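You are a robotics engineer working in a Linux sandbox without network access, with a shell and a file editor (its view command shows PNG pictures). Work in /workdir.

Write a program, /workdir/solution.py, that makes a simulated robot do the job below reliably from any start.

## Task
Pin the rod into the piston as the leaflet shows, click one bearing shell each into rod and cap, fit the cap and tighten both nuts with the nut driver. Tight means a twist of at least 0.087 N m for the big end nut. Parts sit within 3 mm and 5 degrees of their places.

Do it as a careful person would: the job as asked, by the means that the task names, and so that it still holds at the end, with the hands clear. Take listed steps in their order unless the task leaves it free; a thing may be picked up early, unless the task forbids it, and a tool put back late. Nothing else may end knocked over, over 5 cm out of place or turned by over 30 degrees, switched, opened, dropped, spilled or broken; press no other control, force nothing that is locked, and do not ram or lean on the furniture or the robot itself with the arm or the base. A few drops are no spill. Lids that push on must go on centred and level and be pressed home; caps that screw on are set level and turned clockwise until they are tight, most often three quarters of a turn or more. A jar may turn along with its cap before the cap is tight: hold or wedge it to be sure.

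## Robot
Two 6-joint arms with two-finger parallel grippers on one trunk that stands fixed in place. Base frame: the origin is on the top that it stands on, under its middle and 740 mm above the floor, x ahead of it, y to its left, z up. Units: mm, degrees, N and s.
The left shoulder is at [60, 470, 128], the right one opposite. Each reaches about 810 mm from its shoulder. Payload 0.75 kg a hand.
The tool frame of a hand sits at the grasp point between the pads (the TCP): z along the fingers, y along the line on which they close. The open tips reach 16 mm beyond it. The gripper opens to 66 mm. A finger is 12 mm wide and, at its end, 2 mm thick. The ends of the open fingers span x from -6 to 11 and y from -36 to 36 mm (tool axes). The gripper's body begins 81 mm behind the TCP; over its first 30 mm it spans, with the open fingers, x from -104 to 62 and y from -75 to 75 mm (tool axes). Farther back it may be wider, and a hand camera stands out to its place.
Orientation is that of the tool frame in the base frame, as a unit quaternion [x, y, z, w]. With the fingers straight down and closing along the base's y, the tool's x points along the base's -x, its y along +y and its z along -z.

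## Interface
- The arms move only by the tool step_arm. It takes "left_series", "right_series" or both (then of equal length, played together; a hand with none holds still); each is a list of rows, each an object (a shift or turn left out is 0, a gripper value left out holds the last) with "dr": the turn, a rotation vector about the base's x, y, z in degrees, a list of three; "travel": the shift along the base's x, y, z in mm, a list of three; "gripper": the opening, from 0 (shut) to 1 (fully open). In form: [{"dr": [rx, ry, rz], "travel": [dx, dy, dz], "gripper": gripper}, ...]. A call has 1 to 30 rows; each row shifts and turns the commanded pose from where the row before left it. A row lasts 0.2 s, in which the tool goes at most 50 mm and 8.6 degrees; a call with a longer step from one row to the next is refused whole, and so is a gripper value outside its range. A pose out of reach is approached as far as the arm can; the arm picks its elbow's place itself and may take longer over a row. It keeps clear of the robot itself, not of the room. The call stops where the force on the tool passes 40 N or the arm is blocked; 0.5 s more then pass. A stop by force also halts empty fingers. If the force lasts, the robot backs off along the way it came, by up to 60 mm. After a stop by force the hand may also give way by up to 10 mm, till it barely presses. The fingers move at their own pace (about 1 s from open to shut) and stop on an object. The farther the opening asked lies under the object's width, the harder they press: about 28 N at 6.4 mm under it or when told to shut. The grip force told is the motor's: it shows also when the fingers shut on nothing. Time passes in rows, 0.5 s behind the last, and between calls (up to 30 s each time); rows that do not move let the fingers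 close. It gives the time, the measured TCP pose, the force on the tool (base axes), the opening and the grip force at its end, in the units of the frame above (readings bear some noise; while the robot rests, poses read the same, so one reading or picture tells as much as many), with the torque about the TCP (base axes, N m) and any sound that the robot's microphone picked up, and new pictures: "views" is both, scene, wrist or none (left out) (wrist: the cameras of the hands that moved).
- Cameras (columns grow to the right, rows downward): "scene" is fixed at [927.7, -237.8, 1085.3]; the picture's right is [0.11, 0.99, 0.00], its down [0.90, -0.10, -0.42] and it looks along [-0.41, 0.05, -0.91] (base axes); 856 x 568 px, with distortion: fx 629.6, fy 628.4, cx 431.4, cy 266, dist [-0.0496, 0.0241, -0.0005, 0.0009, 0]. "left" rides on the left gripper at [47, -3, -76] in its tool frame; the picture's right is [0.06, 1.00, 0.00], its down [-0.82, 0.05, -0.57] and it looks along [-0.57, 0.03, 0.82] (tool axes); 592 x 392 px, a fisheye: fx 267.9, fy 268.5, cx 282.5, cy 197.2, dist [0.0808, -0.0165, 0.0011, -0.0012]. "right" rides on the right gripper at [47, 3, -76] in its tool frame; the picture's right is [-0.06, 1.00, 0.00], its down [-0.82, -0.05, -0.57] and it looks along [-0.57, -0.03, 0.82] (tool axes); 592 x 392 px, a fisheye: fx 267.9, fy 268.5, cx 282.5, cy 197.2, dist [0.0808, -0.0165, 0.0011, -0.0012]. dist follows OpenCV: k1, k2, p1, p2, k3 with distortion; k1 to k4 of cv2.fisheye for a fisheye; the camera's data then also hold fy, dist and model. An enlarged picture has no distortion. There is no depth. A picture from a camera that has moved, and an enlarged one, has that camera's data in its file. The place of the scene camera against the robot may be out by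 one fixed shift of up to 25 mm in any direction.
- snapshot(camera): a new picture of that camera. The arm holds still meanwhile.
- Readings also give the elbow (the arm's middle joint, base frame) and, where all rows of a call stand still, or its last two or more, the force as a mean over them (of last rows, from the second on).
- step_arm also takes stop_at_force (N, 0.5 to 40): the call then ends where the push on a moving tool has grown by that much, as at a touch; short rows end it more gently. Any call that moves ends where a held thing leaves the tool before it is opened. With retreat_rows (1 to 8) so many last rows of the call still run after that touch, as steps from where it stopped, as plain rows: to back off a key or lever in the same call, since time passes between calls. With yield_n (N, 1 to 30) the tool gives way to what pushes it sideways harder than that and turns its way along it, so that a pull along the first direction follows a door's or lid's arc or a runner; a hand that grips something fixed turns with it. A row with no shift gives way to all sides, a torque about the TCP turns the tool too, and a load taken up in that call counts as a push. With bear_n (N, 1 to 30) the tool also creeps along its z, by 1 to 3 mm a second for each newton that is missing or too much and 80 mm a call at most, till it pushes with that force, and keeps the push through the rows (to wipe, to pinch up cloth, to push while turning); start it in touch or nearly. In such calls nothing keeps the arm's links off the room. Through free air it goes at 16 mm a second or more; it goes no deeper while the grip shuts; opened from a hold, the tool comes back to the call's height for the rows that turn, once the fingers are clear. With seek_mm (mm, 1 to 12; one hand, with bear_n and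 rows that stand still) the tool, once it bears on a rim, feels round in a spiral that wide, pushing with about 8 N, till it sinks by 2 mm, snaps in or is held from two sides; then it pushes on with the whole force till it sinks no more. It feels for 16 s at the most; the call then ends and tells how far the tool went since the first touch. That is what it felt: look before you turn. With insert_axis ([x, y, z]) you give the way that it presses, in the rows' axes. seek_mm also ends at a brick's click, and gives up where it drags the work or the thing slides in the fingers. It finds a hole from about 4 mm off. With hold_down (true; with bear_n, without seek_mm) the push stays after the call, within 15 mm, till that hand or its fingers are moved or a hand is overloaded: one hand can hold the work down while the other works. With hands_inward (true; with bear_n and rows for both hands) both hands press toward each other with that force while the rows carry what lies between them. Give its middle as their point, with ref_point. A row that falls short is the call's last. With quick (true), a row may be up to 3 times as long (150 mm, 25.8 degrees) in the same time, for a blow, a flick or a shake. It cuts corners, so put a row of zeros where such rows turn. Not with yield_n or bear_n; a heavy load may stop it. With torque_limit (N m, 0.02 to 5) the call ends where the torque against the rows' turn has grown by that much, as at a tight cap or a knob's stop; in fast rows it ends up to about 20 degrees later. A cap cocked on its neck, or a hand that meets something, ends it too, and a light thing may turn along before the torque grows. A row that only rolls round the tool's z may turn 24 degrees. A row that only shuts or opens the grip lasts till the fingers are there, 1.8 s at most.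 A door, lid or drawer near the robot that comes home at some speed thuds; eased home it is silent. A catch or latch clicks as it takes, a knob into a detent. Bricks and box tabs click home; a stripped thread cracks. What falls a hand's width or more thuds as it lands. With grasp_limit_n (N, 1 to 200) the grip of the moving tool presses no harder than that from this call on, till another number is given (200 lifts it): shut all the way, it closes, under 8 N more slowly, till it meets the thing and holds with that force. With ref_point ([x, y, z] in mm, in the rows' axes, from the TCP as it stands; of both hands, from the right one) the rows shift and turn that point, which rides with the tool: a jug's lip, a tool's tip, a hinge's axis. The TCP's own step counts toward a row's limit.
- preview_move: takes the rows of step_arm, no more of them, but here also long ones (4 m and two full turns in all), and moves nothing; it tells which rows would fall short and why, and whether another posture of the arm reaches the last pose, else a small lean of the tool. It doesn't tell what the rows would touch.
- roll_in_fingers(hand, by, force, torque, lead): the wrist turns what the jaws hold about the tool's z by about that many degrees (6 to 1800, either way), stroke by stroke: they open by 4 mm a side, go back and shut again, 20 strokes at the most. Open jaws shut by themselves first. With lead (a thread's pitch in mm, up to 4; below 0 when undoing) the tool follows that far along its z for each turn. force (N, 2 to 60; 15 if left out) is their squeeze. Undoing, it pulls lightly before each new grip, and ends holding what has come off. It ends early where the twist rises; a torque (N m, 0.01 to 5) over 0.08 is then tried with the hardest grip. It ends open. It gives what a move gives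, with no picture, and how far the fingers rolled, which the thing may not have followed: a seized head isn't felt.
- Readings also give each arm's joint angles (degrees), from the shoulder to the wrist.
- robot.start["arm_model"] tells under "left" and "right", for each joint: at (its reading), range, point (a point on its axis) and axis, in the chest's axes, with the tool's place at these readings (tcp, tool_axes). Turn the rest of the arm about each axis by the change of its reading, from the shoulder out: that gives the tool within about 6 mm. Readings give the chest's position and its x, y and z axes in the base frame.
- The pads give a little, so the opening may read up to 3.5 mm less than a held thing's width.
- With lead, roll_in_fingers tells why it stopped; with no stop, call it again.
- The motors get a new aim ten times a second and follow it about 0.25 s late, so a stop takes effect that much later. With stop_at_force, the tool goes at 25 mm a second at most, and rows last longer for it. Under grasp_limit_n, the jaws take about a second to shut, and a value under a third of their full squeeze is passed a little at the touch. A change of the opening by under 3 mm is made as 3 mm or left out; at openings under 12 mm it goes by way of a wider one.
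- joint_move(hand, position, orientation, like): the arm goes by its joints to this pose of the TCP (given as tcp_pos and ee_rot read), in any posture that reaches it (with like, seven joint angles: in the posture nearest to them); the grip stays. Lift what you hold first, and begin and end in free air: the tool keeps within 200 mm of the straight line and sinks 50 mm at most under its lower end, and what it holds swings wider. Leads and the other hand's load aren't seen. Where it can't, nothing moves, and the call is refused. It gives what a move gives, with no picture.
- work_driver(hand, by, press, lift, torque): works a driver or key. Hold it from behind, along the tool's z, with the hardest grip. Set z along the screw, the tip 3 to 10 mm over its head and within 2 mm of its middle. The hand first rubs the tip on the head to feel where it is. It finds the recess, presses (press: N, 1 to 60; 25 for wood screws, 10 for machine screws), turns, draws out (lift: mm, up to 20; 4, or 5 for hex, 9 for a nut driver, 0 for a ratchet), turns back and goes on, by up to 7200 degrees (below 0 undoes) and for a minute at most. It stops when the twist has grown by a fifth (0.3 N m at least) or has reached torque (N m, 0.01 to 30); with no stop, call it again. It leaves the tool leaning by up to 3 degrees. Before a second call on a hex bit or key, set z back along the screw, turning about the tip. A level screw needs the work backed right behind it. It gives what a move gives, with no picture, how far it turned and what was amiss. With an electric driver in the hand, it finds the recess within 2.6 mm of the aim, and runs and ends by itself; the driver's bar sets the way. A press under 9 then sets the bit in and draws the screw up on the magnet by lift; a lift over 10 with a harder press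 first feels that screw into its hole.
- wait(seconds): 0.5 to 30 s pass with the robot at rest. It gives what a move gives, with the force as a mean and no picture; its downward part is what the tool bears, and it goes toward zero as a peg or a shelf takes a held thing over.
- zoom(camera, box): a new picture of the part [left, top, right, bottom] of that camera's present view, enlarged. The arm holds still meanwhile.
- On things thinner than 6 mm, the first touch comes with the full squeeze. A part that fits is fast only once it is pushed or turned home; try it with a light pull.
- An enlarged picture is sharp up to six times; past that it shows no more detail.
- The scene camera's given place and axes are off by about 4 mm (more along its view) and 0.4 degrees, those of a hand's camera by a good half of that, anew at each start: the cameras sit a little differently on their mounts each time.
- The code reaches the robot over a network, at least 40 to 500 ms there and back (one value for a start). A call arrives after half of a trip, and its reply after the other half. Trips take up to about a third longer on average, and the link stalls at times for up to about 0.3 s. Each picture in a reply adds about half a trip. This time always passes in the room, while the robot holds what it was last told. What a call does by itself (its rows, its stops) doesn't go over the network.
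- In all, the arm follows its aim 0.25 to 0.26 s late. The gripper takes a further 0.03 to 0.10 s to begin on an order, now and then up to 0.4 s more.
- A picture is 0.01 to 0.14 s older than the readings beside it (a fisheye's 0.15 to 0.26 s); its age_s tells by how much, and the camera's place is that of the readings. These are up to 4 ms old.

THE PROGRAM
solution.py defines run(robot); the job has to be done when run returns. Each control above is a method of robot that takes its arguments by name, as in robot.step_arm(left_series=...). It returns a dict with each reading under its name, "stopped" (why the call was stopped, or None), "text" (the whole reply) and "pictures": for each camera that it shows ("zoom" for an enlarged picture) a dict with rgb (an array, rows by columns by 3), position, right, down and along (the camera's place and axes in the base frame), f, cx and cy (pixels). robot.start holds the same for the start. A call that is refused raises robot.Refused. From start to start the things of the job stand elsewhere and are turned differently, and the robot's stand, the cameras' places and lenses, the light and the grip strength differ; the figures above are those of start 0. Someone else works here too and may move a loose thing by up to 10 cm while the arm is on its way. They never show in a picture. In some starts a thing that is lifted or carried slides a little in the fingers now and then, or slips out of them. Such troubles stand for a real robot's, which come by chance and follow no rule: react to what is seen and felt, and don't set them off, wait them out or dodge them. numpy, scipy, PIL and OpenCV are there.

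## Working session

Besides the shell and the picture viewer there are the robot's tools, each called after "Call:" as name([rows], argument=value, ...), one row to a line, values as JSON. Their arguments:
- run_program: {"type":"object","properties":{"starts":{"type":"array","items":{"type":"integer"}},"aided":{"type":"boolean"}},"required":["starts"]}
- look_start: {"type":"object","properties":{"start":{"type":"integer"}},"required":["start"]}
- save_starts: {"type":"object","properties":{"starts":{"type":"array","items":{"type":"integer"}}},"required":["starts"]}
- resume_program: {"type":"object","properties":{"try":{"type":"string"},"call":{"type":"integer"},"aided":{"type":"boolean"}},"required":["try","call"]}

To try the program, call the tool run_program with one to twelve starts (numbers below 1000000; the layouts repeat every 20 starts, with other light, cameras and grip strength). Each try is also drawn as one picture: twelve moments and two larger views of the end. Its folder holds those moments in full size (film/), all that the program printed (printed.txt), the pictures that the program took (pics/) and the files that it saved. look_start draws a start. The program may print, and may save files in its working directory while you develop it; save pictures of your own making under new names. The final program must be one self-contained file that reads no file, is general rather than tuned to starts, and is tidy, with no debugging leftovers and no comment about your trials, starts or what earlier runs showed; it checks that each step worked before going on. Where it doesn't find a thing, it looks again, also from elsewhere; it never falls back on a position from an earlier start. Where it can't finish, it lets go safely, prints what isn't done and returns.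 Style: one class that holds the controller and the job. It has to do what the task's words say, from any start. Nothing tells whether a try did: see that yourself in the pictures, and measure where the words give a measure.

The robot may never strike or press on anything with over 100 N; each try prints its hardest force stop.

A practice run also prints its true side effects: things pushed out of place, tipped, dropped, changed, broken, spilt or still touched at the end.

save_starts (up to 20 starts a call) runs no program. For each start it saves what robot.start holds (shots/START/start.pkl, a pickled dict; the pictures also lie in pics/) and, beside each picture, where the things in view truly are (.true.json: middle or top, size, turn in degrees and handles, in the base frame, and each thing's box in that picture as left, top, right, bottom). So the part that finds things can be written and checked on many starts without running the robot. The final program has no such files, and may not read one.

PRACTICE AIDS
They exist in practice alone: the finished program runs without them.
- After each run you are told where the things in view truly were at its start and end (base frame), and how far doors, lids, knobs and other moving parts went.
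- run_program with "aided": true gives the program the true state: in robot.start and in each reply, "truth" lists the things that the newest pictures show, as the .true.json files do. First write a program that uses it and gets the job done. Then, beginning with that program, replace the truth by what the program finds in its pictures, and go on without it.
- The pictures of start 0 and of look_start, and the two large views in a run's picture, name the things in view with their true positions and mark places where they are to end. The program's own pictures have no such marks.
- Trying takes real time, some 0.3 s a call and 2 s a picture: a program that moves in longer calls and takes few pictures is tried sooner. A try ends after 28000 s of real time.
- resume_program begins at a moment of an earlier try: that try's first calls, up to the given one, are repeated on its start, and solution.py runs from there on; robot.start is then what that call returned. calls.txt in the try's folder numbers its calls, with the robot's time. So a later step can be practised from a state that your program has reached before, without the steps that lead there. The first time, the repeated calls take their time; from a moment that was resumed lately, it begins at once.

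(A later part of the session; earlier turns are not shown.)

```bash
cd /workdir; wc -l src/*; cat src/e_job.py
```

```text
   292 src/a_geometry.py
   210 src/b_models.py
   208 src/c_fit.py
   223 src/d_arm.py
   780 src/e_job.py
   386 src/f_steps.py
   444 src/g_leaflet.py
  2543 total


# ---------------------------------------------------------------- the job

NUTS = ("nut 1", "nut 2")
PARTS = ("piston", "rod", "pin", "cap", "shell 1", "shell 2", "driver", *NUTS)
HOME_DOUBTS = {"piston": spread((0.3, 0.3, 0.1), (0.1, 0.1, 1)), "rod": spread((0.7, 0.7, 0.2), (0.4, 0.4, 1.5)),
               "pin": spread((1.5, 0.2, 0.2), (0.01, 0.2, 0.2)), "cap": spread((0.8, 0.8, 0.2), (1, 0.3, 1.5)),
               "shell 1": spread((0.8, 0.3, 0.3), (6, 1, 1)), "shell 2": spread((0.8, 0.3, 0.3), (6, 1, 1)),
               "driver": spread((0.5, 0.5, 0.1), (0.7, 0.7, 5))}
ARM_DOUBTS = {"base": spread((15, 15, 3), (0.4, 0.4, 1)), "joints": spread((1, 0.6, 0.6), (3.5, 2.2, 3.5)),
              "rest": spread(0.4, (0.17, 0.17, 0.3)), "camera": spread(2.2, 0.2)}
PARKING = {"left": np.array([-25.0, -20, 90, 0, 100, 0]), "right": np.array([25.0, -20, 90, 0, 100, 0])}
LEAST_MOVES = np.array([0.12, 0.15, 0.25, 0.45, 0.3, 0.45])
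MOVE_NOISE = spread(0.45, 0.13)
FRICTION_DOUBT = np.diag([0.01, 0.04, 0.04, 0.04, 0.04, 0.04, 0.03, 0.05, 0.06, 0.04, 0.04, 0.04]) ** 2
LIMIT = 60  # what costs more than this is not tried
TWIST_GRIP = 10  # N; on the six-sided handle this carries well over the twist that makes a nut tight
HALVES, SIXTHS = spin(2, [0, 180]), spin(2, range(0, 360, 60))
FINGERTIPS = np.array([PAD + [0, 8, 0], PAD - [0, 8, 0], PAD - 15 * Z])


class Unfinished(Exception):
    """A step could not be done."""


def hand_poses(point, tilt, heading, roll=0, depth=5):
    """Poses of the tool whose pads have the point so deep between them, for each tilt from straight down."""
    out = spin(2, heading) @ spin(1, 180 - np.asarray(tilt, float)) @ spin(2, roll) @ pose(depth * Z - PAD)
    out[..., :3, 3] += point
    return out


def grips(width, gap, points, tilts, headings, depth=3, turns=(np.eye(4),), mirror=False, avoid=None, rolls=(0, 180),
          cost=0, final=False):
    """Ways to hold a thing, in its own frame: how wide it is there, how far to open and the poses of the tool.

    Those that come near the boxes to avoid cost more. A final grip can put the thing in its place.
    """
    poses = np.array([hand_poses(*choice, depth) for choice in itertools.product(points, tilts, headings, rolls)])
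    if mirror:
        poses = np.r_[poses, np.diag([1, -1, 1, 1]) @ poses @ np.diag([1, -1, 1, 1])]
    poses = (np.reshape(turns, (-1, 1, 4, 4)) @ poses).reshape(-1, 4, 4)
    room = np.full(len(poses), 2) if avoid is None else clearance(poses, hand_body(gap), obstacles([(np.eye(4), avoid)]), 2)
    return Record(width=width, gap=gap, depth=depth, final=final, poses=poses, costs=cost + short_of(room, 2, 0.6))


def only(grip, poses, costs):
    """The same kind of grip at just these poses."""
    return Record(**dict(vars(grip), poses=poses, costs=costs))


def handling(name, boxes):
    """How a part is handled: its final grips, and the relay grips that get it from where it lies into one of those.

    A part with rests is put down in one of them in between; the others pass from hand to hand, leaning so far.
    """
    final, relay = functools.partial(grips, final=True), grips
    lean, rests, lying = 180, [], HALVES @ inv(ON_SIDE)
    if name == "piston":
        finals = relays = [final(4.2, 12, [(-16.8, -28.3, 61.5)], (50, 52, 54, 56), [-29], 3, HALVES, True, rolls=[0])]
        rests = RESTS["piston"]
    elif name == "rod":
        finals = [final(21, 30, [(0, 0, z) for z in (-56, -63, -70, -84)], [*range(45, 81, 5), *range(90, 131, 10)],
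                        (0, 180), avoid=boxes)]
        relays = [relay(20, 29, [(0, -7, -30), (0, -14, -27)], range(10, 41, 5), [90], 4, HALVES, avoid=boxes), *finals]
        lean = 10
    elif name == "pin":
        finals = [final(18, 25, [(23.5, 0, 0)], range(20, 56, 5), [180], 5.5, spin(0, range(0, 360, 30)))]
        relays = [relay(18, 25, [(x, 0, 0) for x in (0, 3)], range(5, 46, 5), [0], depth, spin(0, range(-20, 26, 5)),
                        cost=6 - depth) for depth in (6, 3)]
        relays.append(relay(56, 64, [(0, 0, 0)], range(0, 56, 5), (90, -90), 3, cost=3))
        lean = 90
    elif name == "cap":
        finals = [final(20, 30, [(0, -28.5, -12)], range(-30, 211, 5), [90], 3, HALVES, avoid=boxes)]
        relays = [*finals, relay(24, 34, [(-12, y, 2) for y in (-31, 31)], range(0, 51, 10), (90, -90), 3, lying)]
    elif name == "driver":
        turns = spin(2, range(0, 360, 30))
        finals = [final(30.5, 44, [(0, 0, 52), (0, 0, 58)], (55, 60, 65), [0], 9, turns, rolls=[0])]
        relays = [relay(30.5, gap, [(0, 0, 54), (0, 0, 84)], range(50, 131, 16), [0], depth, spin(2, range(0, 360, 15)), cost=8 - depth)
                  for gap, depth in ((44, 8), (38, 3.5))]
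        lean = 40
    elif name in NUTS:
        finals = [final(10, 18, [(0, 0, 7)], (44, 46, 48), [90], 2, SIXTHS, rolls=[0])]
        relays = [relay(10, 18, [(0, 0, 7)], range(0, 46, 5), [90], 2, SIXTHS),
                  relay(11.5, 19, [(0, 0, 5)], (40, 45, 50), [0], 0, HALVES, cost=5),
                  relay(9, 17, [(4.5, 0, 2)], range(0, 46, 5), (90, -90), 2, inv(ON_SIDE))]
        rests = RESTS["nut"]
    else:
        finals = [final(20.4, 30, [(0, -21.1, -2.5)], range(0, 76, 5), [90], 3.5, HALVES),
                  final(47, 53, [(x, 0, -2) for x in (-4, -8)], range(10, 61, 5), [0], 3.5, HALVES)]
        relays = [*finals, relay(20.4, 30, [(0, 0, -22.3)], range(130, 231, 10), [90], 6),
                  relay(2.5, 14, [(-22.3, 0, 4)], range(0, 51, 10), (90, -90), 3, spin(0, range(-60, 61, 20))[:, None] @ lying)]
        lean = 60
    return Record(finals=finals, relays=relays, lean=lean, rests=[T for T, _ in rests])


def pokes(point, way, tilts, headings):
    """Ways to press on a point of a thing with the shut fingertips, whose foremost corner then lies there."""
    out = grips(0, 0, [(0, 0, 0)], tilts, headings, -0.7)
    corners = out.poses[:, :3, 0] * 4.9
    out.poses[:, :3, 3] += point - corners * np.sign(corners @ way)[:, None]
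    return out


def slanted_poses(place, gap, angles):
    """For rows of heading, tilt, side tilt and roll, the tool's poses round a nut at a place, just clear of the ground."""
    out = spin(2, angles[:, 0]) @ spin(1, 180 - angles[:, 1]) @ spin(0, angles[:, 2]) @ spin(2, angles[:, 3])
    up = out[:, 2, :3]
    out[:, :3, 3] = place - np.einsum("nij,nj->ni", out[:, :3, :3], PAD - 1.5 * Z - 4 * up * X)
< truncated lines 179-588 >
...*{side + "_series": list(part)}, **options))
            if reply["stopped"]:
                arm.command = tool_pose(side, arm.posture)
                break
        return reply

    def holding(self, side, posture):
        """The command that just holds the arm and its load in a posture."""
        command = posture - sag(posture) + self.arms[side].bias
        for name, (weight, height) in LOADS.items():
            if self.holder(name) == side:
                middle = apply(inv(self.things[side].pose) @ self.where(name), height * Z)
                command += give(side, posture, weight * tool_pose(side, posture)[2, :3], middle)
        return command

    def commands(self, side, way):
        """The commands that bring the joints to these postures in turn, in spite of their sag and friction."""
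        arm = self.arms[side]
        moves = np.diff(np.r_[[arm.posture], way], axis=0)
        rest = np.array([self.holding(side, posture) for posture in way])
        return rest + np.sign(moves) * (slack(way, moves) + arm.play)

    def adapt(self, side, aim, moves):
        """Learns about sag and friction from how near a move through free air came to its aim."""
        arm, back = self.arms[side], np.linalg.inv(jacobian(side, aim))
        noise = back @ MOVE_NOISE @ back.T + np.diag(np.where(np.abs(moves) > 0.5 * LEAST_MOVES, 0.02, 0.15) ** 2)
        rows = np.c_[np.eye(6), np.diag(np.sign(moves))]
        gain = np.linalg.solve(rows @ arm.friction_doubt @ rows.T + noise, rows @ arm.friction_doubt).T
        step = gain @ (aim - arm.posture).clip(-1, 1)
        arm.bias, arm.play = arm.bias + step[:6], arm.play + step[6:]
        arm.friction_doubt = arm.friction_doubt - gain @ rows @ arm.friction_doubt + 0.03 * FRICTION_DOUBT

    def follow(self, side, corners, step, **options):
        """Goes through these postures at about step mm a row, easing in and out."""
        corners = np.array([self.arms[side].posture, *corners])
        lengths = np.r_[0, np.cumsum(np.linalg.norm(np.diff(corners, axis=0) * LEVERS, axis=1))]
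        share = eased(lengths[-1] / step * 1.3)
        way = np.array([np.interp(share * lengths[-1], lengths, joint) for joint in corners.T]).T
        return self.play(side, self.commands(side, way), **options)

    def command(self, side, posture):
        """Gives the joints a new command close to the last; this is more exact than rows are."""
        arm, T = self.arms[side], tool_pose(side, posture)
        if joint_room(posture, JOINT_ENDS) > 0:
            try:
                like = np.insert(posture * JOINT_SIGNS[side], 2, 0).tolist()
                reply = self.take_in(self.robot.joint_move(hand=side, position=T[:3, 3].tolist(), like=like,
                                                           orientation=Rotation.from_matrix(T[:3, :3]).as_quat().tolist()))
                arm.command = tool_pose(side, arm.posture) if reply["stopped"] else T
                return reply
            except self.robot.Refused:
                pass
        return self.play(side, np.linspace(posture_for(side, arm.command), posture, 3)[1:], yield_n=30)

    def move(self, side, goal, push=None):
        """A short, straight move of the tool to a pose, through free air or with a push (N) on what it meets."""
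        aim = self.posture(side, goal)
        moves = aim - self.arms[side].posture
        lead = 0 if push is None else give(side, aim, push @ goal[:3, :3])
        reply = self.command(side, self.commands(side, aim[None])[0] + lead)
        if push is None and not reply["stopped"]:
            self.adapt(side, aim, moves)
        return reply

    def glide(self, side, goal, step=12, push=None):
        """Goes straight to a pose in short moves, which keep closer to the line than a long one does."""
        start = self.things[side].pose
        twist = twist_of(inv(start) @ goal).reshape(2, 3)
        count = int(norm(twist[0]) / step) + 1
        for k in range(count):
            self.move(side, start @ pose(*twist * (k + 1) / count), push)

    def shove(self, side, goal, way, force, most, step=2.5):
        """Pushes on along a way to a pose, harder while that sticks; returns how far the tool stayed behind."""
        def behind():
            return (goal - self.things[side].pose)[:3, 3] @ way

        while behind() > 0.8 and force <= most:
            rest = max(behind() - step, 0)
            self.move(side, pose(-rest * way) @ goal, force * way)
            force = max(force + np.clip(0.7 * (behind() - rest), -1, 2), 0)
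        return behind()

    def widest_arc(self, sides, centre, tools, gap, without):
        """The longest clockwise stroke round the z of a centre: the hand, its first pose on the centre and the angle."""
        turns, arcs = spin(2, np.arange(0, -360, -5)), []
        for side, T in itertools.product(sides, tools):
            poses = centre @ turns @ T
            cost, postures = self.strain(side, poses, gap, without), self.posture(side, poses)
            good = (cost < 3.5) & (np.abs(postures - np.roll(postures, 1, 0)).max(1) < 25)
            for k in np.nonzero(good)[0]:
                count = int(np.cumprod(np.roll(good, -k)[:25]).sum())
                arcs.append((count - np.roll(cost, -k)[:count].mean(), side, turns[k] @ T, 5.0 * (count - 1)))
        if not arcs:
            raise Unfinished("no hand has room to turn there")
        return max(arcs, key=lambda arc: arc[0])[1:]

    def orbit(self, side, centre, T, angle, step):
        """The postures in which the tool swings clockwise round a stud, from its pose T on that, following the thread."""
        turns = eased(abs(angle) / step) * angle
        return self.posture(side, np.array([centre @ screwed(turn) @ T for turn in turns]))

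    def stroke(self, side, centre, T, angle, force, wide):
        """Shuts the fingers, swings them round a stud, opens them and swings back; returns their gap while shut."""
        way = self.orbit(side, centre, T, angle, 17)
        way = np.r_[way, way[-2::-1], [self.posture(side, centre @ T)]]
        out, back = np.split(self.commands(side, way), 2)
        arm = self.arms[side]
        stopped = self.play(side, [posture_for(side, arm.command), *out], {0: 20}, quick=True, grasp_limit_n=force)["stopped"]
        gap = arm.gap
        if stopped:
            self.bear(side)
        self.play(side, [posture_for(side, arm.command), *back], {0: wide}, quick=True, grasp_limit_n=200)
        return gap

    def bear(self, side, push=0 * Z, point=PAD):
        """Lets the arm rest where it is, or push from there with a point of the tool."""
        arm = self.arms[side]
        lead = give(side, arm.posture, push @ self.things[side].pose[:3, :3], point)
        return self.command(side, self.holding(side, arm.posture) + lead)

    def miss(self, side, goal, points):
        """How far these points of the tool are, in the world, from where they are at the goal."""
        return apply(self.things[side].pose, points) - apply(goal, points)

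    def settle(self, side, goal, way, tolerance=0.5, points=FINGERTIPS, tries=5):
        """Comes to a pose along a way, again and again till the points lie close to their places across that way."""
        arm, way = self.arms[side], unit(way)
        for attempt in range(tries):
            aim = self.posture(side, goal)
            moves = aim - self.posture(side, pose(-3 * way) @ goal)
            moves = np.where(moves < 0, -1, 1) * np.maximum(np.abs(moves), LEAST_MOVES)
            if attempt or (goal - self.things[side].pose)[:3, 3] @ way < 5:
                self.move(side, self.true_pose(side, aim - moves))
            self.move(side, goal)
            miss = self.miss(side, goal, points)
            miss = np.linalg.norm(miss - 0.6 * np.outer(miss @ way, way), axis=1).max()
            if miss < tolerance * (1 + 0.12 * attempt):
                break
        return miss

    def fingers(self, side, gap):
        """Opens or shuts the fingers; returns their gap."""
        self.take_in(self.robot.step_arm(**{side + "_series": [{"gripper": float(np.clip(gap / 66, 0, 1))}]},
                                         grasp_limit_n=200))
        return self.arms[side].gap

    # ------------------------------------------------------------ keeping clear

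    def surroundings(self, side, without=()):
        """The boxes that this arm has to keep out of."""
        other, base = OTHER[side], self.arms[side].base
        placed = [(self.where(name), self.models[name].boxes) for name in self.things if name in self.models
                  and self.holder(name) != side and not set(without) & set(lineage(self.things, name))]
        placed += [(base, ROOM_BOXES), (base @ pose(SHOULDERS[other]), FOOT_BOXES)]
        if "ground" not in without:
            placed.append((np.eye(4), GROUND_BOXES))
        if other not in without:
            placed += self.arm_boxes(other, self.arms[other].posture)
        return obstacles(placed)

    def arm_boxes(self, side, posture):
        arm = self.arms[side]
        placed = [(arm.base @ T, boxes) for T, boxes in zip(links(side, posture + arm.offsets), ARM_BOXES)]
        return placed + [(self.true_pose(side, posture), hand_boxes(arm.gap))]

    def travel(self, side, goal, gap=None, margin=20):
        """Goes to a pose or a posture through free air; the fingers change their gap as it sets out."""
        arm, boxes = self.arms[side], self.surroundings(side)
        bodies = [(np.eye(4), hand_body(round(arm.gap)), 0 if gap is None else 0.2)]
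        bodies += [] if gap is None else [(np.eye(4), hand_body(round(gap)), 0)]
        bodies += [(inv(self.things[side].pose) @ self.where(name), self.body(name), 0)
                   for name in PARTS if name in self.things and self.holder(name) == side]

        def level(postures):
            """The piston hangs by the rim of its skirt, so it has to stay upright."""
            if self.load(side) != "piston":
                return postures
            held = self.things["piston"].pose
            return self.posture(side, flattened(self.true_pose(side, postures) @ held, 1) @ inv(held))

        def room(postures):
            postures = level(postures)
            tools, gone = self.true_pose(side, postures), np.linalg.norm((postures - arm.posture) * LEVERS, axis=1)
            return np.min([clearance(tools @ T, body, boxes, margin + 1) + fading * gone for T, body, fading in bodies]
                          + [arm_clearance(side, postures + arm.offsets, arm.base, boxes, margin + 1),
                             15 * joint_room(postures, JOINT_ENDS)], 0)

        goal = goal if goal.ndim == 1 else self.posture(side, goal)
        path = room(goal[None])[0] > 0.5 and (plan_path(arm.posture, goal, room, margin)
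                                              or plan_path(arm.posture, goal, room, margin / 3))
        if not path:
            raise Unfinished(f"there is no free way for the {side} arm")
        way = level(np.concatenate([between(a, b, 14) for a, b in zip(path, path[1:])]))
        if self.follow(side, way, 30 if self.load(side) else 45, gaps={0: gap})["stopped"]:
            raise Unfinished(f"the {side} arm met something on its way")
        if self.load(side):
            self.unsettle(self.load(side), in_world(spread((0.2, 0.2, 1.2), 0.3), self.where(self.load(side))))

    def park(self, side):
        if norm(self.arms[side].posture - PARKING[side]) > 5:
            self.travel(side, PARKING[side], margin=30)

    def strain(self, side, poses, gap, without=(), want=3, limit=LIMIT, ends=JOINT_RANGE):
        """How awkward each pose of the tool is: near the end of a joint's range, near something, or where it failed before."""
        arm, boxes = self.arms[side], self.surroundings(side, (OTHER[side], *without))
        postures = self.posture(side, poses)
        room = joint_room(postures, ends)
        cost = short_of(room, 30, 30) + short_of(room, 9, 5) + short_of(room, 1, 0.15) + short_of(poses[:, 2, 0], 0, 1)
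        for snag in arm.snags:
            cost += 3 * (np.linalg.norm((postures - snag) * LEVERS, axis=1) < 40)
        near = cost < limit
        if near.any():
            cost[near] += short_of(clearance(poses[near], hand_body(gap), boxes, want), want, want / 3.75)
            near = cost < limit
        if near.any():
            room = arm_clearance(side, postures[near] + arm.offsets, arm.base, boxes, 18)
            cost[near] += short_of(room, 18, 6) + short_of(room, 3, 0.5)
        return cost

    def viewpoint(self, side, spot, distance, swing=0, roll=0):
        """A pose from which a hand's camera sees a spot, and how awkward or hidden it is."""
        dice, out = np.random.default_rng(1), spot - apply(self.arms[side].base, SHOULDERS[side])
        heading = np.degrees(np.arctan2(out[1], out[0])) + swing + dice.normal(0, 12, 200)
        poses = hand_poses(spot, dice.uniform(15, 60, 200), heading, roll) @ pose((distance / 3, 0, -distance))
        boxes, ahead = self.surroundings(side), apply(inv(poses[0]), spot)
        cost = self.strain(side, poses, 66) + short_of(clearance(poses, hand_body(66), boxes, 45), 45, 8)
        sight = np.linspace(CAMERA_MOUNTS[side][:3, 3], ahead, 32)
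        for short in (15, 50):
            cost += 8 * (clearance(poses, bundled(sight[np.linalg.norm(sight - ahead, axis=1) > short], 6.0), boxes, 1) < 0)
        return poses[cost.argmin()], cost.min()

    def look_over(self, spot, distance):
        """Brings a free hand's camera to where it sees a spot; returns the hand, or None if neither gets there."""
        choices = [(*self.viewpoint(side, spot, distance, swing, roll), side)
                   for side in SIDES if not self.load(side) for swing in (0, -40, 40) for roll in (0, -100, 100)]
        T, cost, side = min(choices, key=lambda choice: choice[1])
        if cost < 45:
            self.park(OTHER[side])
            self.travel(side, T, gap=66, margin=30)
            self.orient(side)
            return side

    def orient(self, side):
        """Learns from a wide view of the board where a hand truly is; returns that view."""
        self.pause()
        view = self.view(side)
        self.unsettle(side + " rest", 3 * ARM_DOUBTS["rest"])
        self.recognise([view], (), ("board", *(name for name in set(HOMES) - self.lost if self.at_home(name))))
        return view

    def at_home(self, name):
        return name in HOMES and norm(self.where(name)[:3, 3] - HOMES[name]) < 8

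    def calibrate(self, side):
        """Learns how the arm's readings are off, from a few views of the board."""
        spot = np.array([-20, 60 if side == "left" else -60, 70])
        for distance, swing, roll in ((230, 0, 0), (200, 35, 30), (170, -35, -30), (150, 0, 0)):
            self.travel(side, self.viewpoint(side, spot, distance, swing, roll)[0], margin=35)
            self.spot_nuts(self.orient(side))
        self.park(side)
```

```bash
cd /workdir; sed -n 106,330p src/e_job.py
```

```text
def slanted_poses(place, gap, angles):
    """For rows of heading, tilt, side tilt and roll, the tool's poses round a nut at a place, just clear of the ground."""
    out = spin(2, angles[:, 0]) @ spin(1, 180 - angles[:, 1]) @ spin(0, angles[:, 2]) @ spin(2, angles[:, 3])
    up = out[:, 2, :3]
    out[:, :3, 3] = place - np.einsum("nij,nj->ni", out[:, :3, :3], PAD - 1.5 * Z - 4 * up * X)
    out[:, 2, 3] = place[2] + 1.3 - (up * (PAD - np.sign(up) * [4.9, gap / 2 + 0.4, 0])).sum(1)
    return out


def clash(first, first_poses, second, second_poses):
    """How much each pair of grips on one thing gets in each other's way, also while one hand comes or goes."""
    boxes, cost = obstacles([(np.eye(4), hand_boxes(first.gap))]), 0
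    for leaving, coming, want in ((0, 0, 6), (0, 40, 10), (35, 0, 10)):
        relative = np.linalg.inv(backed(first_poses, leaving))[:, None] @ backed(second_poses, coming)
        cost += short_of(clearance(relative, hand_body(second.gap), boxes, want), want, want / 4)
    return cost.reshape(len(first_poses), -1)


def grounded(grip, rest):
    """How much each pose of a grip is hindered by the ground on which the thing lies in this rest."""
    return short_of(clearance(rest @ grip.poses, hand_body(grip.gap), obstacles([(np.eye(4), GROUND_BOXES[0])]), 3), 3, 0.8)


def between_pads(held, scale=1.0):
    """The doubt about a thing that the fingers hold at this pose."""
    C = carried(inv(pose(PAD - 4 * Z)) @ held)
    return C @ spread((0.7, 0.2, 0.7), (1.2, 2.5, 0.8)) @ C.T * scale ** 2


def in_world(doubt, T):
    """A doubt that is told in the world's axes, in those of a thing at this pose."""
    C = carried(pose(turn=turn_of(T)))
    return C @ doubt @ C.T


def backed(T, distance):
    """The pose of a tool that has backed away along its fingers."""
    return T @ pose(-distance * Z)


def screwed(angle):
    """The move of a nut that is turned clockwise by so many degrees."""
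    return pose(-angle / 360 * PITCH * Z, -angle * Z)


def eased(count):
    """About so many shares of a way, up to 1, that start and end gently."""
    share = np.linspace(0, 1, int(count) + 2)[1:]
    return share - 0.12 * np.sin(2 * np.pi * share)


def short_of(have, want, scale):
    return (np.maximum(want - have, 0) / scale) ** 2


class PistonJob:
    """Drives the two arms and builds the piston and rod."""

    def __init__(self, robot):
        self.robot = robot
        self.lenses = robot.start["pictures"]
        self.models = {"board": board_model(), "leaflet": leaflet_model(), "piston": piston_model(), "rod": rod_model(),
                       "pin": pin_model(), "cap": cap_model(), "shell 1": shell_model(), "shell 2": shell_model(),
                       "driver": driver_model(), "nut 1": nut_model(), "nut 2": nut_model()}
        self.handling = {name: handling(name, self.models[name].boxes) for name in PARTS}
        self.things = {name: Record(pose=pose(place), parent=None, shape=self.models[name].shape)
                       for name, place in {"board": (0, 0, 0), **HOMES}.items()}
        self.lost, self.clicks, self.backdrop = set(), 0, None
        doubts = {**dict.fromkeys((*PARTS, "scene camera"), spread(1, 1)), **HOME_DOUBTS,
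                  **{f"{side} {key}": doubt for side in SIDES for key, doubt in ARM_DOUBTS.items()}}
        self.slots = {name: slice(6 * k, 6 * k + 6) for k, name in enumerate(doubts)}
        self.doubt = block_diag(*doubts.values())
        self.arms = {}
        for side in SIDES:
            posture = read_posture(robot.start, side)
            self.arms[side] = Record(posture=posture, command=tool_pose(side, posture - sag(posture)), base=np.eye(4),
                                     offsets=np.zeros(6), rest=np.zeros(6), bias=np.zeros(6), play=np.zeros(6),
                                     friction_doubt=FRICTION_DOUBT, grip=None, snags=[])
            self.things[side] = Record(pose=np.eye(4), parent=None, shape=None)
            self.things[side + " camera"] = Record(pose=CAMERA_MOUNTS[side], parent=side, shape=None)
        self.take_in(robot.start)

    # ------------------------------------------------------------ what is known, and how well

    def take_in(self, reply):
        """Notes the readings of a reply, and whether the fingers still hold what they took."""
        self.clicks += "snap" in (reply.get("heard") or "")
        for side, arm in self.arms.items():
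            self.note_posture(side, read_posture(reply, side))
            arm.gap = reply[side + "_finger_gap"]
            self.things[side].shape = hand_shape(round(arm.gap))
        for side, arm in self.arms.items():
            name = self.load(side)
            if name and arm.gap < 0.45 * arm.grip.width:
                self.put(name, self.where(name), spread(1, 1))
                self.miss_thing(name, "slipped out of the fingers")
        return reply

    def miss_thing(self, name, how):
        self.lost.add(name)
        raise Unfinished(f"the {name} {how}")

    def note_posture(self, side, posture):
        """What the arm's model leaves unexplained is forgotten as the arm moves on."""
        arm = self.arms[side]
        kept = np.exp(-norm((posture - arm.posture) * LEVERS) / 200)
        self.forget(side + " rest", kept, ARM_DOUBTS["rest"])
        arm.posture, arm.rest = posture, arm.rest * kept
        kept = kept ** 0.25
        arm.bias, arm.play = arm.bias * kept, arm.play * kept
        arm.friction_doubt = kept ** 2 * arm.friction_doubt + (1 - kept ** 2) * FRICTION_DOUBT
        self.things[side].pose = self.true_pose(side, posture)

    def forget(self, name, kept, doubt):
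        slot = self.slots[name]
        self.doubt[slot] *= kept
        self.doubt[:, slot] *= kept
        self.doubt[slot, slot] += (1 - kept ** 2) * doubt

    def true_pose(self, side, posture):
        arm = self.arms[side]
        return arm.base @ tool_pose(side, posture + arm.offsets) @ pose(*arm.rest.reshape(2, 3))

    def posture(self, side, T):
        """The readings at which the tool truly has this pose."""
        arm = self.arms[side]
        return posture_for(side, inv(arm.base) @ T @ inv(pose(*arm.rest.reshape(2, 3)))) - arm.offsets

    def where(self, name):
        return world_pose(self.things, name)

    def holder(self, name):
        """The hand that carries a thing, or None."""
        return next((side for side in SIDES if side in lineage(self.things, name)), None)

    def load(self, side):
        """The part that a hand's fingers hold, or None."""
        return next((name for name in PARTS if name in self.things and self.things[name].parent == side), None)

    def offset(self, name, T):
        """The shift and the turn by which a thing is off a pose, in that pose's axes."""
        return twist_of(inv(T) @ self.where(name)).reshape(2, 3)

    def root(self, name):
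        """The part that a thing is built onto, or the thing itself."""
        return [link for link in lineage(self.things, name) if link not in SIDES][-1]

    def twist_rows(self, name):
        """How the twist of a thing or a tool depends on all that is in doubt."""
        rows = np.zeros((6, len(self.doubt)))
        if name in SIDES:
            posture = self.arms[name].posture + self.arms[name].offsets
            rows[:, self.slots[name + " base"]] = carried(tool_pose(name, posture))
            rows[:, self.slots[name + " joints"]] = jacobian(name, posture)
            name += " rest"
        rows[:, self.slots[name]] = np.eye(6)
        return rows

    def learn(self, result):
        """Takes in what a fit found out about its free things."""
        rows = np.concatenate([self.twist_rows(name) for name in result.poses])
        prior = rows @ self.doubt @ rows.T
        gain = np.linalg.solve(prior, rows @ self.doubt).T
        self.doubt = self.doubt - gain @ (prior - result.covariance) @ gain.T
        self.doubt = (self.doubt + self.doubt.T) / 2
        step = {name: (gain @ result.twists)[slot] for name, slot in self.slots.items()}
        for name in set(step) & set(self.things):
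            self.things[name].pose = self.things[name].pose @ pose(*step[name].reshape(2, 3))
        for side, arm in self.arms.items():
            arm.base = arm.base @ pose(*step[side + " base"].reshape(2, 3))
            arm.offsets, arm.rest = arm.offsets + step[side + " joints"], arm.rest + step[side + " rest"]
            self.things[side].pose = self.true_pose(side, arm.posture)

    def put(self, name, T, doubt, parent=None):
        """Notes that a thing has this pose on its parent, or in the world."""
        self.things[name] = Record(pose=T, parent=parent, shape=self.models[name].shape if name in self.models else None)
        slot = self.slots[name]
        self.doubt[slot], self.doubt[:, slot] = 0, 0
        self.doubt[slot, slot] = doubt

    def unsettle(self, name, doubt):
        """Notes that a thing may have shifted."""
        self.doubt[self.slots[name], self.slots[name]] += doubt

    def jolt(self, shift, turn):
        """Notes that the board may have slid, which moves both arms and the scene camera in its frame."""
        rows = np.zeros((len(self.doubt), 6))
        rows[self.slots["scene camera"]] = carried(self.where("scene camera"))
        for side, arm in self.arms.items():
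            rows[self.slots[side + " base"]] = carried(arm.base)
        self.doubt += rows @ spread((shift, shift, 0), (0, 0, turn)) @ rows.T

    def rattle(self, name, place, doubt, kept):
        """Notes that a thing may have shifted within its play round a place, or that place turned by half a turn."""
        T = self.things[name].pose
        place = place @ spin(2, 180 * (T[:3, 0] @ place[:3, 0] < 0))
        self.things[name].pose = place @ pose(*kept * twist_of(inv(place) @ T).reshape(2, 3))
        self.forget(name, kept, doubt)

    # ------------------------------------------------------------ looking

    def find_board(self, view):
        """Searches the whole scene picture for the board."""
        camera, before = camera_pose(view.picture), self.things.get("scene camera")
        things = {name: self.things[name] for name in ("board", *HOMES) if name == "board" or not before}
        found = []
        for board, _ in search_plane(view.picture, camera, things["board"].shape, np.eye(4), np.arange(280, 700, 10),
                                     np.arange(-240, 241, 10), np.arange(-75, 76, 3), 3, 4):
            things["scene camera"] = Record(pose=inv(board) @ camera, parent=None, shape=None)
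            C = carried(things["scene camera"].pose)
            found.append(fit([view], things, ["scene camera"], C @ spread(12, (0.4, 0.4, 2)) @ C.T + spread(1, 0.3), set(things)))
        best = max(found, key=lambda result: result.score)
        if best.match["board"][0] < 0.4:
            raise Unfinished("the parts board is not to be seen")
        slide = flattened(best.poses["scene camera"] @ inv(before.pose if before else camera))
        for side, arm in self.arms.items():
            arm.base = slide @ arm.base
            self.things[side].pose = self.true_pose(side, arm.posture)
        if before:
            before.pose = slide @ before.pose
        else:
            self.put("scene camera", best.poses["scene camera"], 4 * best.covariance)

    def follow_board(self):
        """Learns from the scene camera how far the board has slid."""
```

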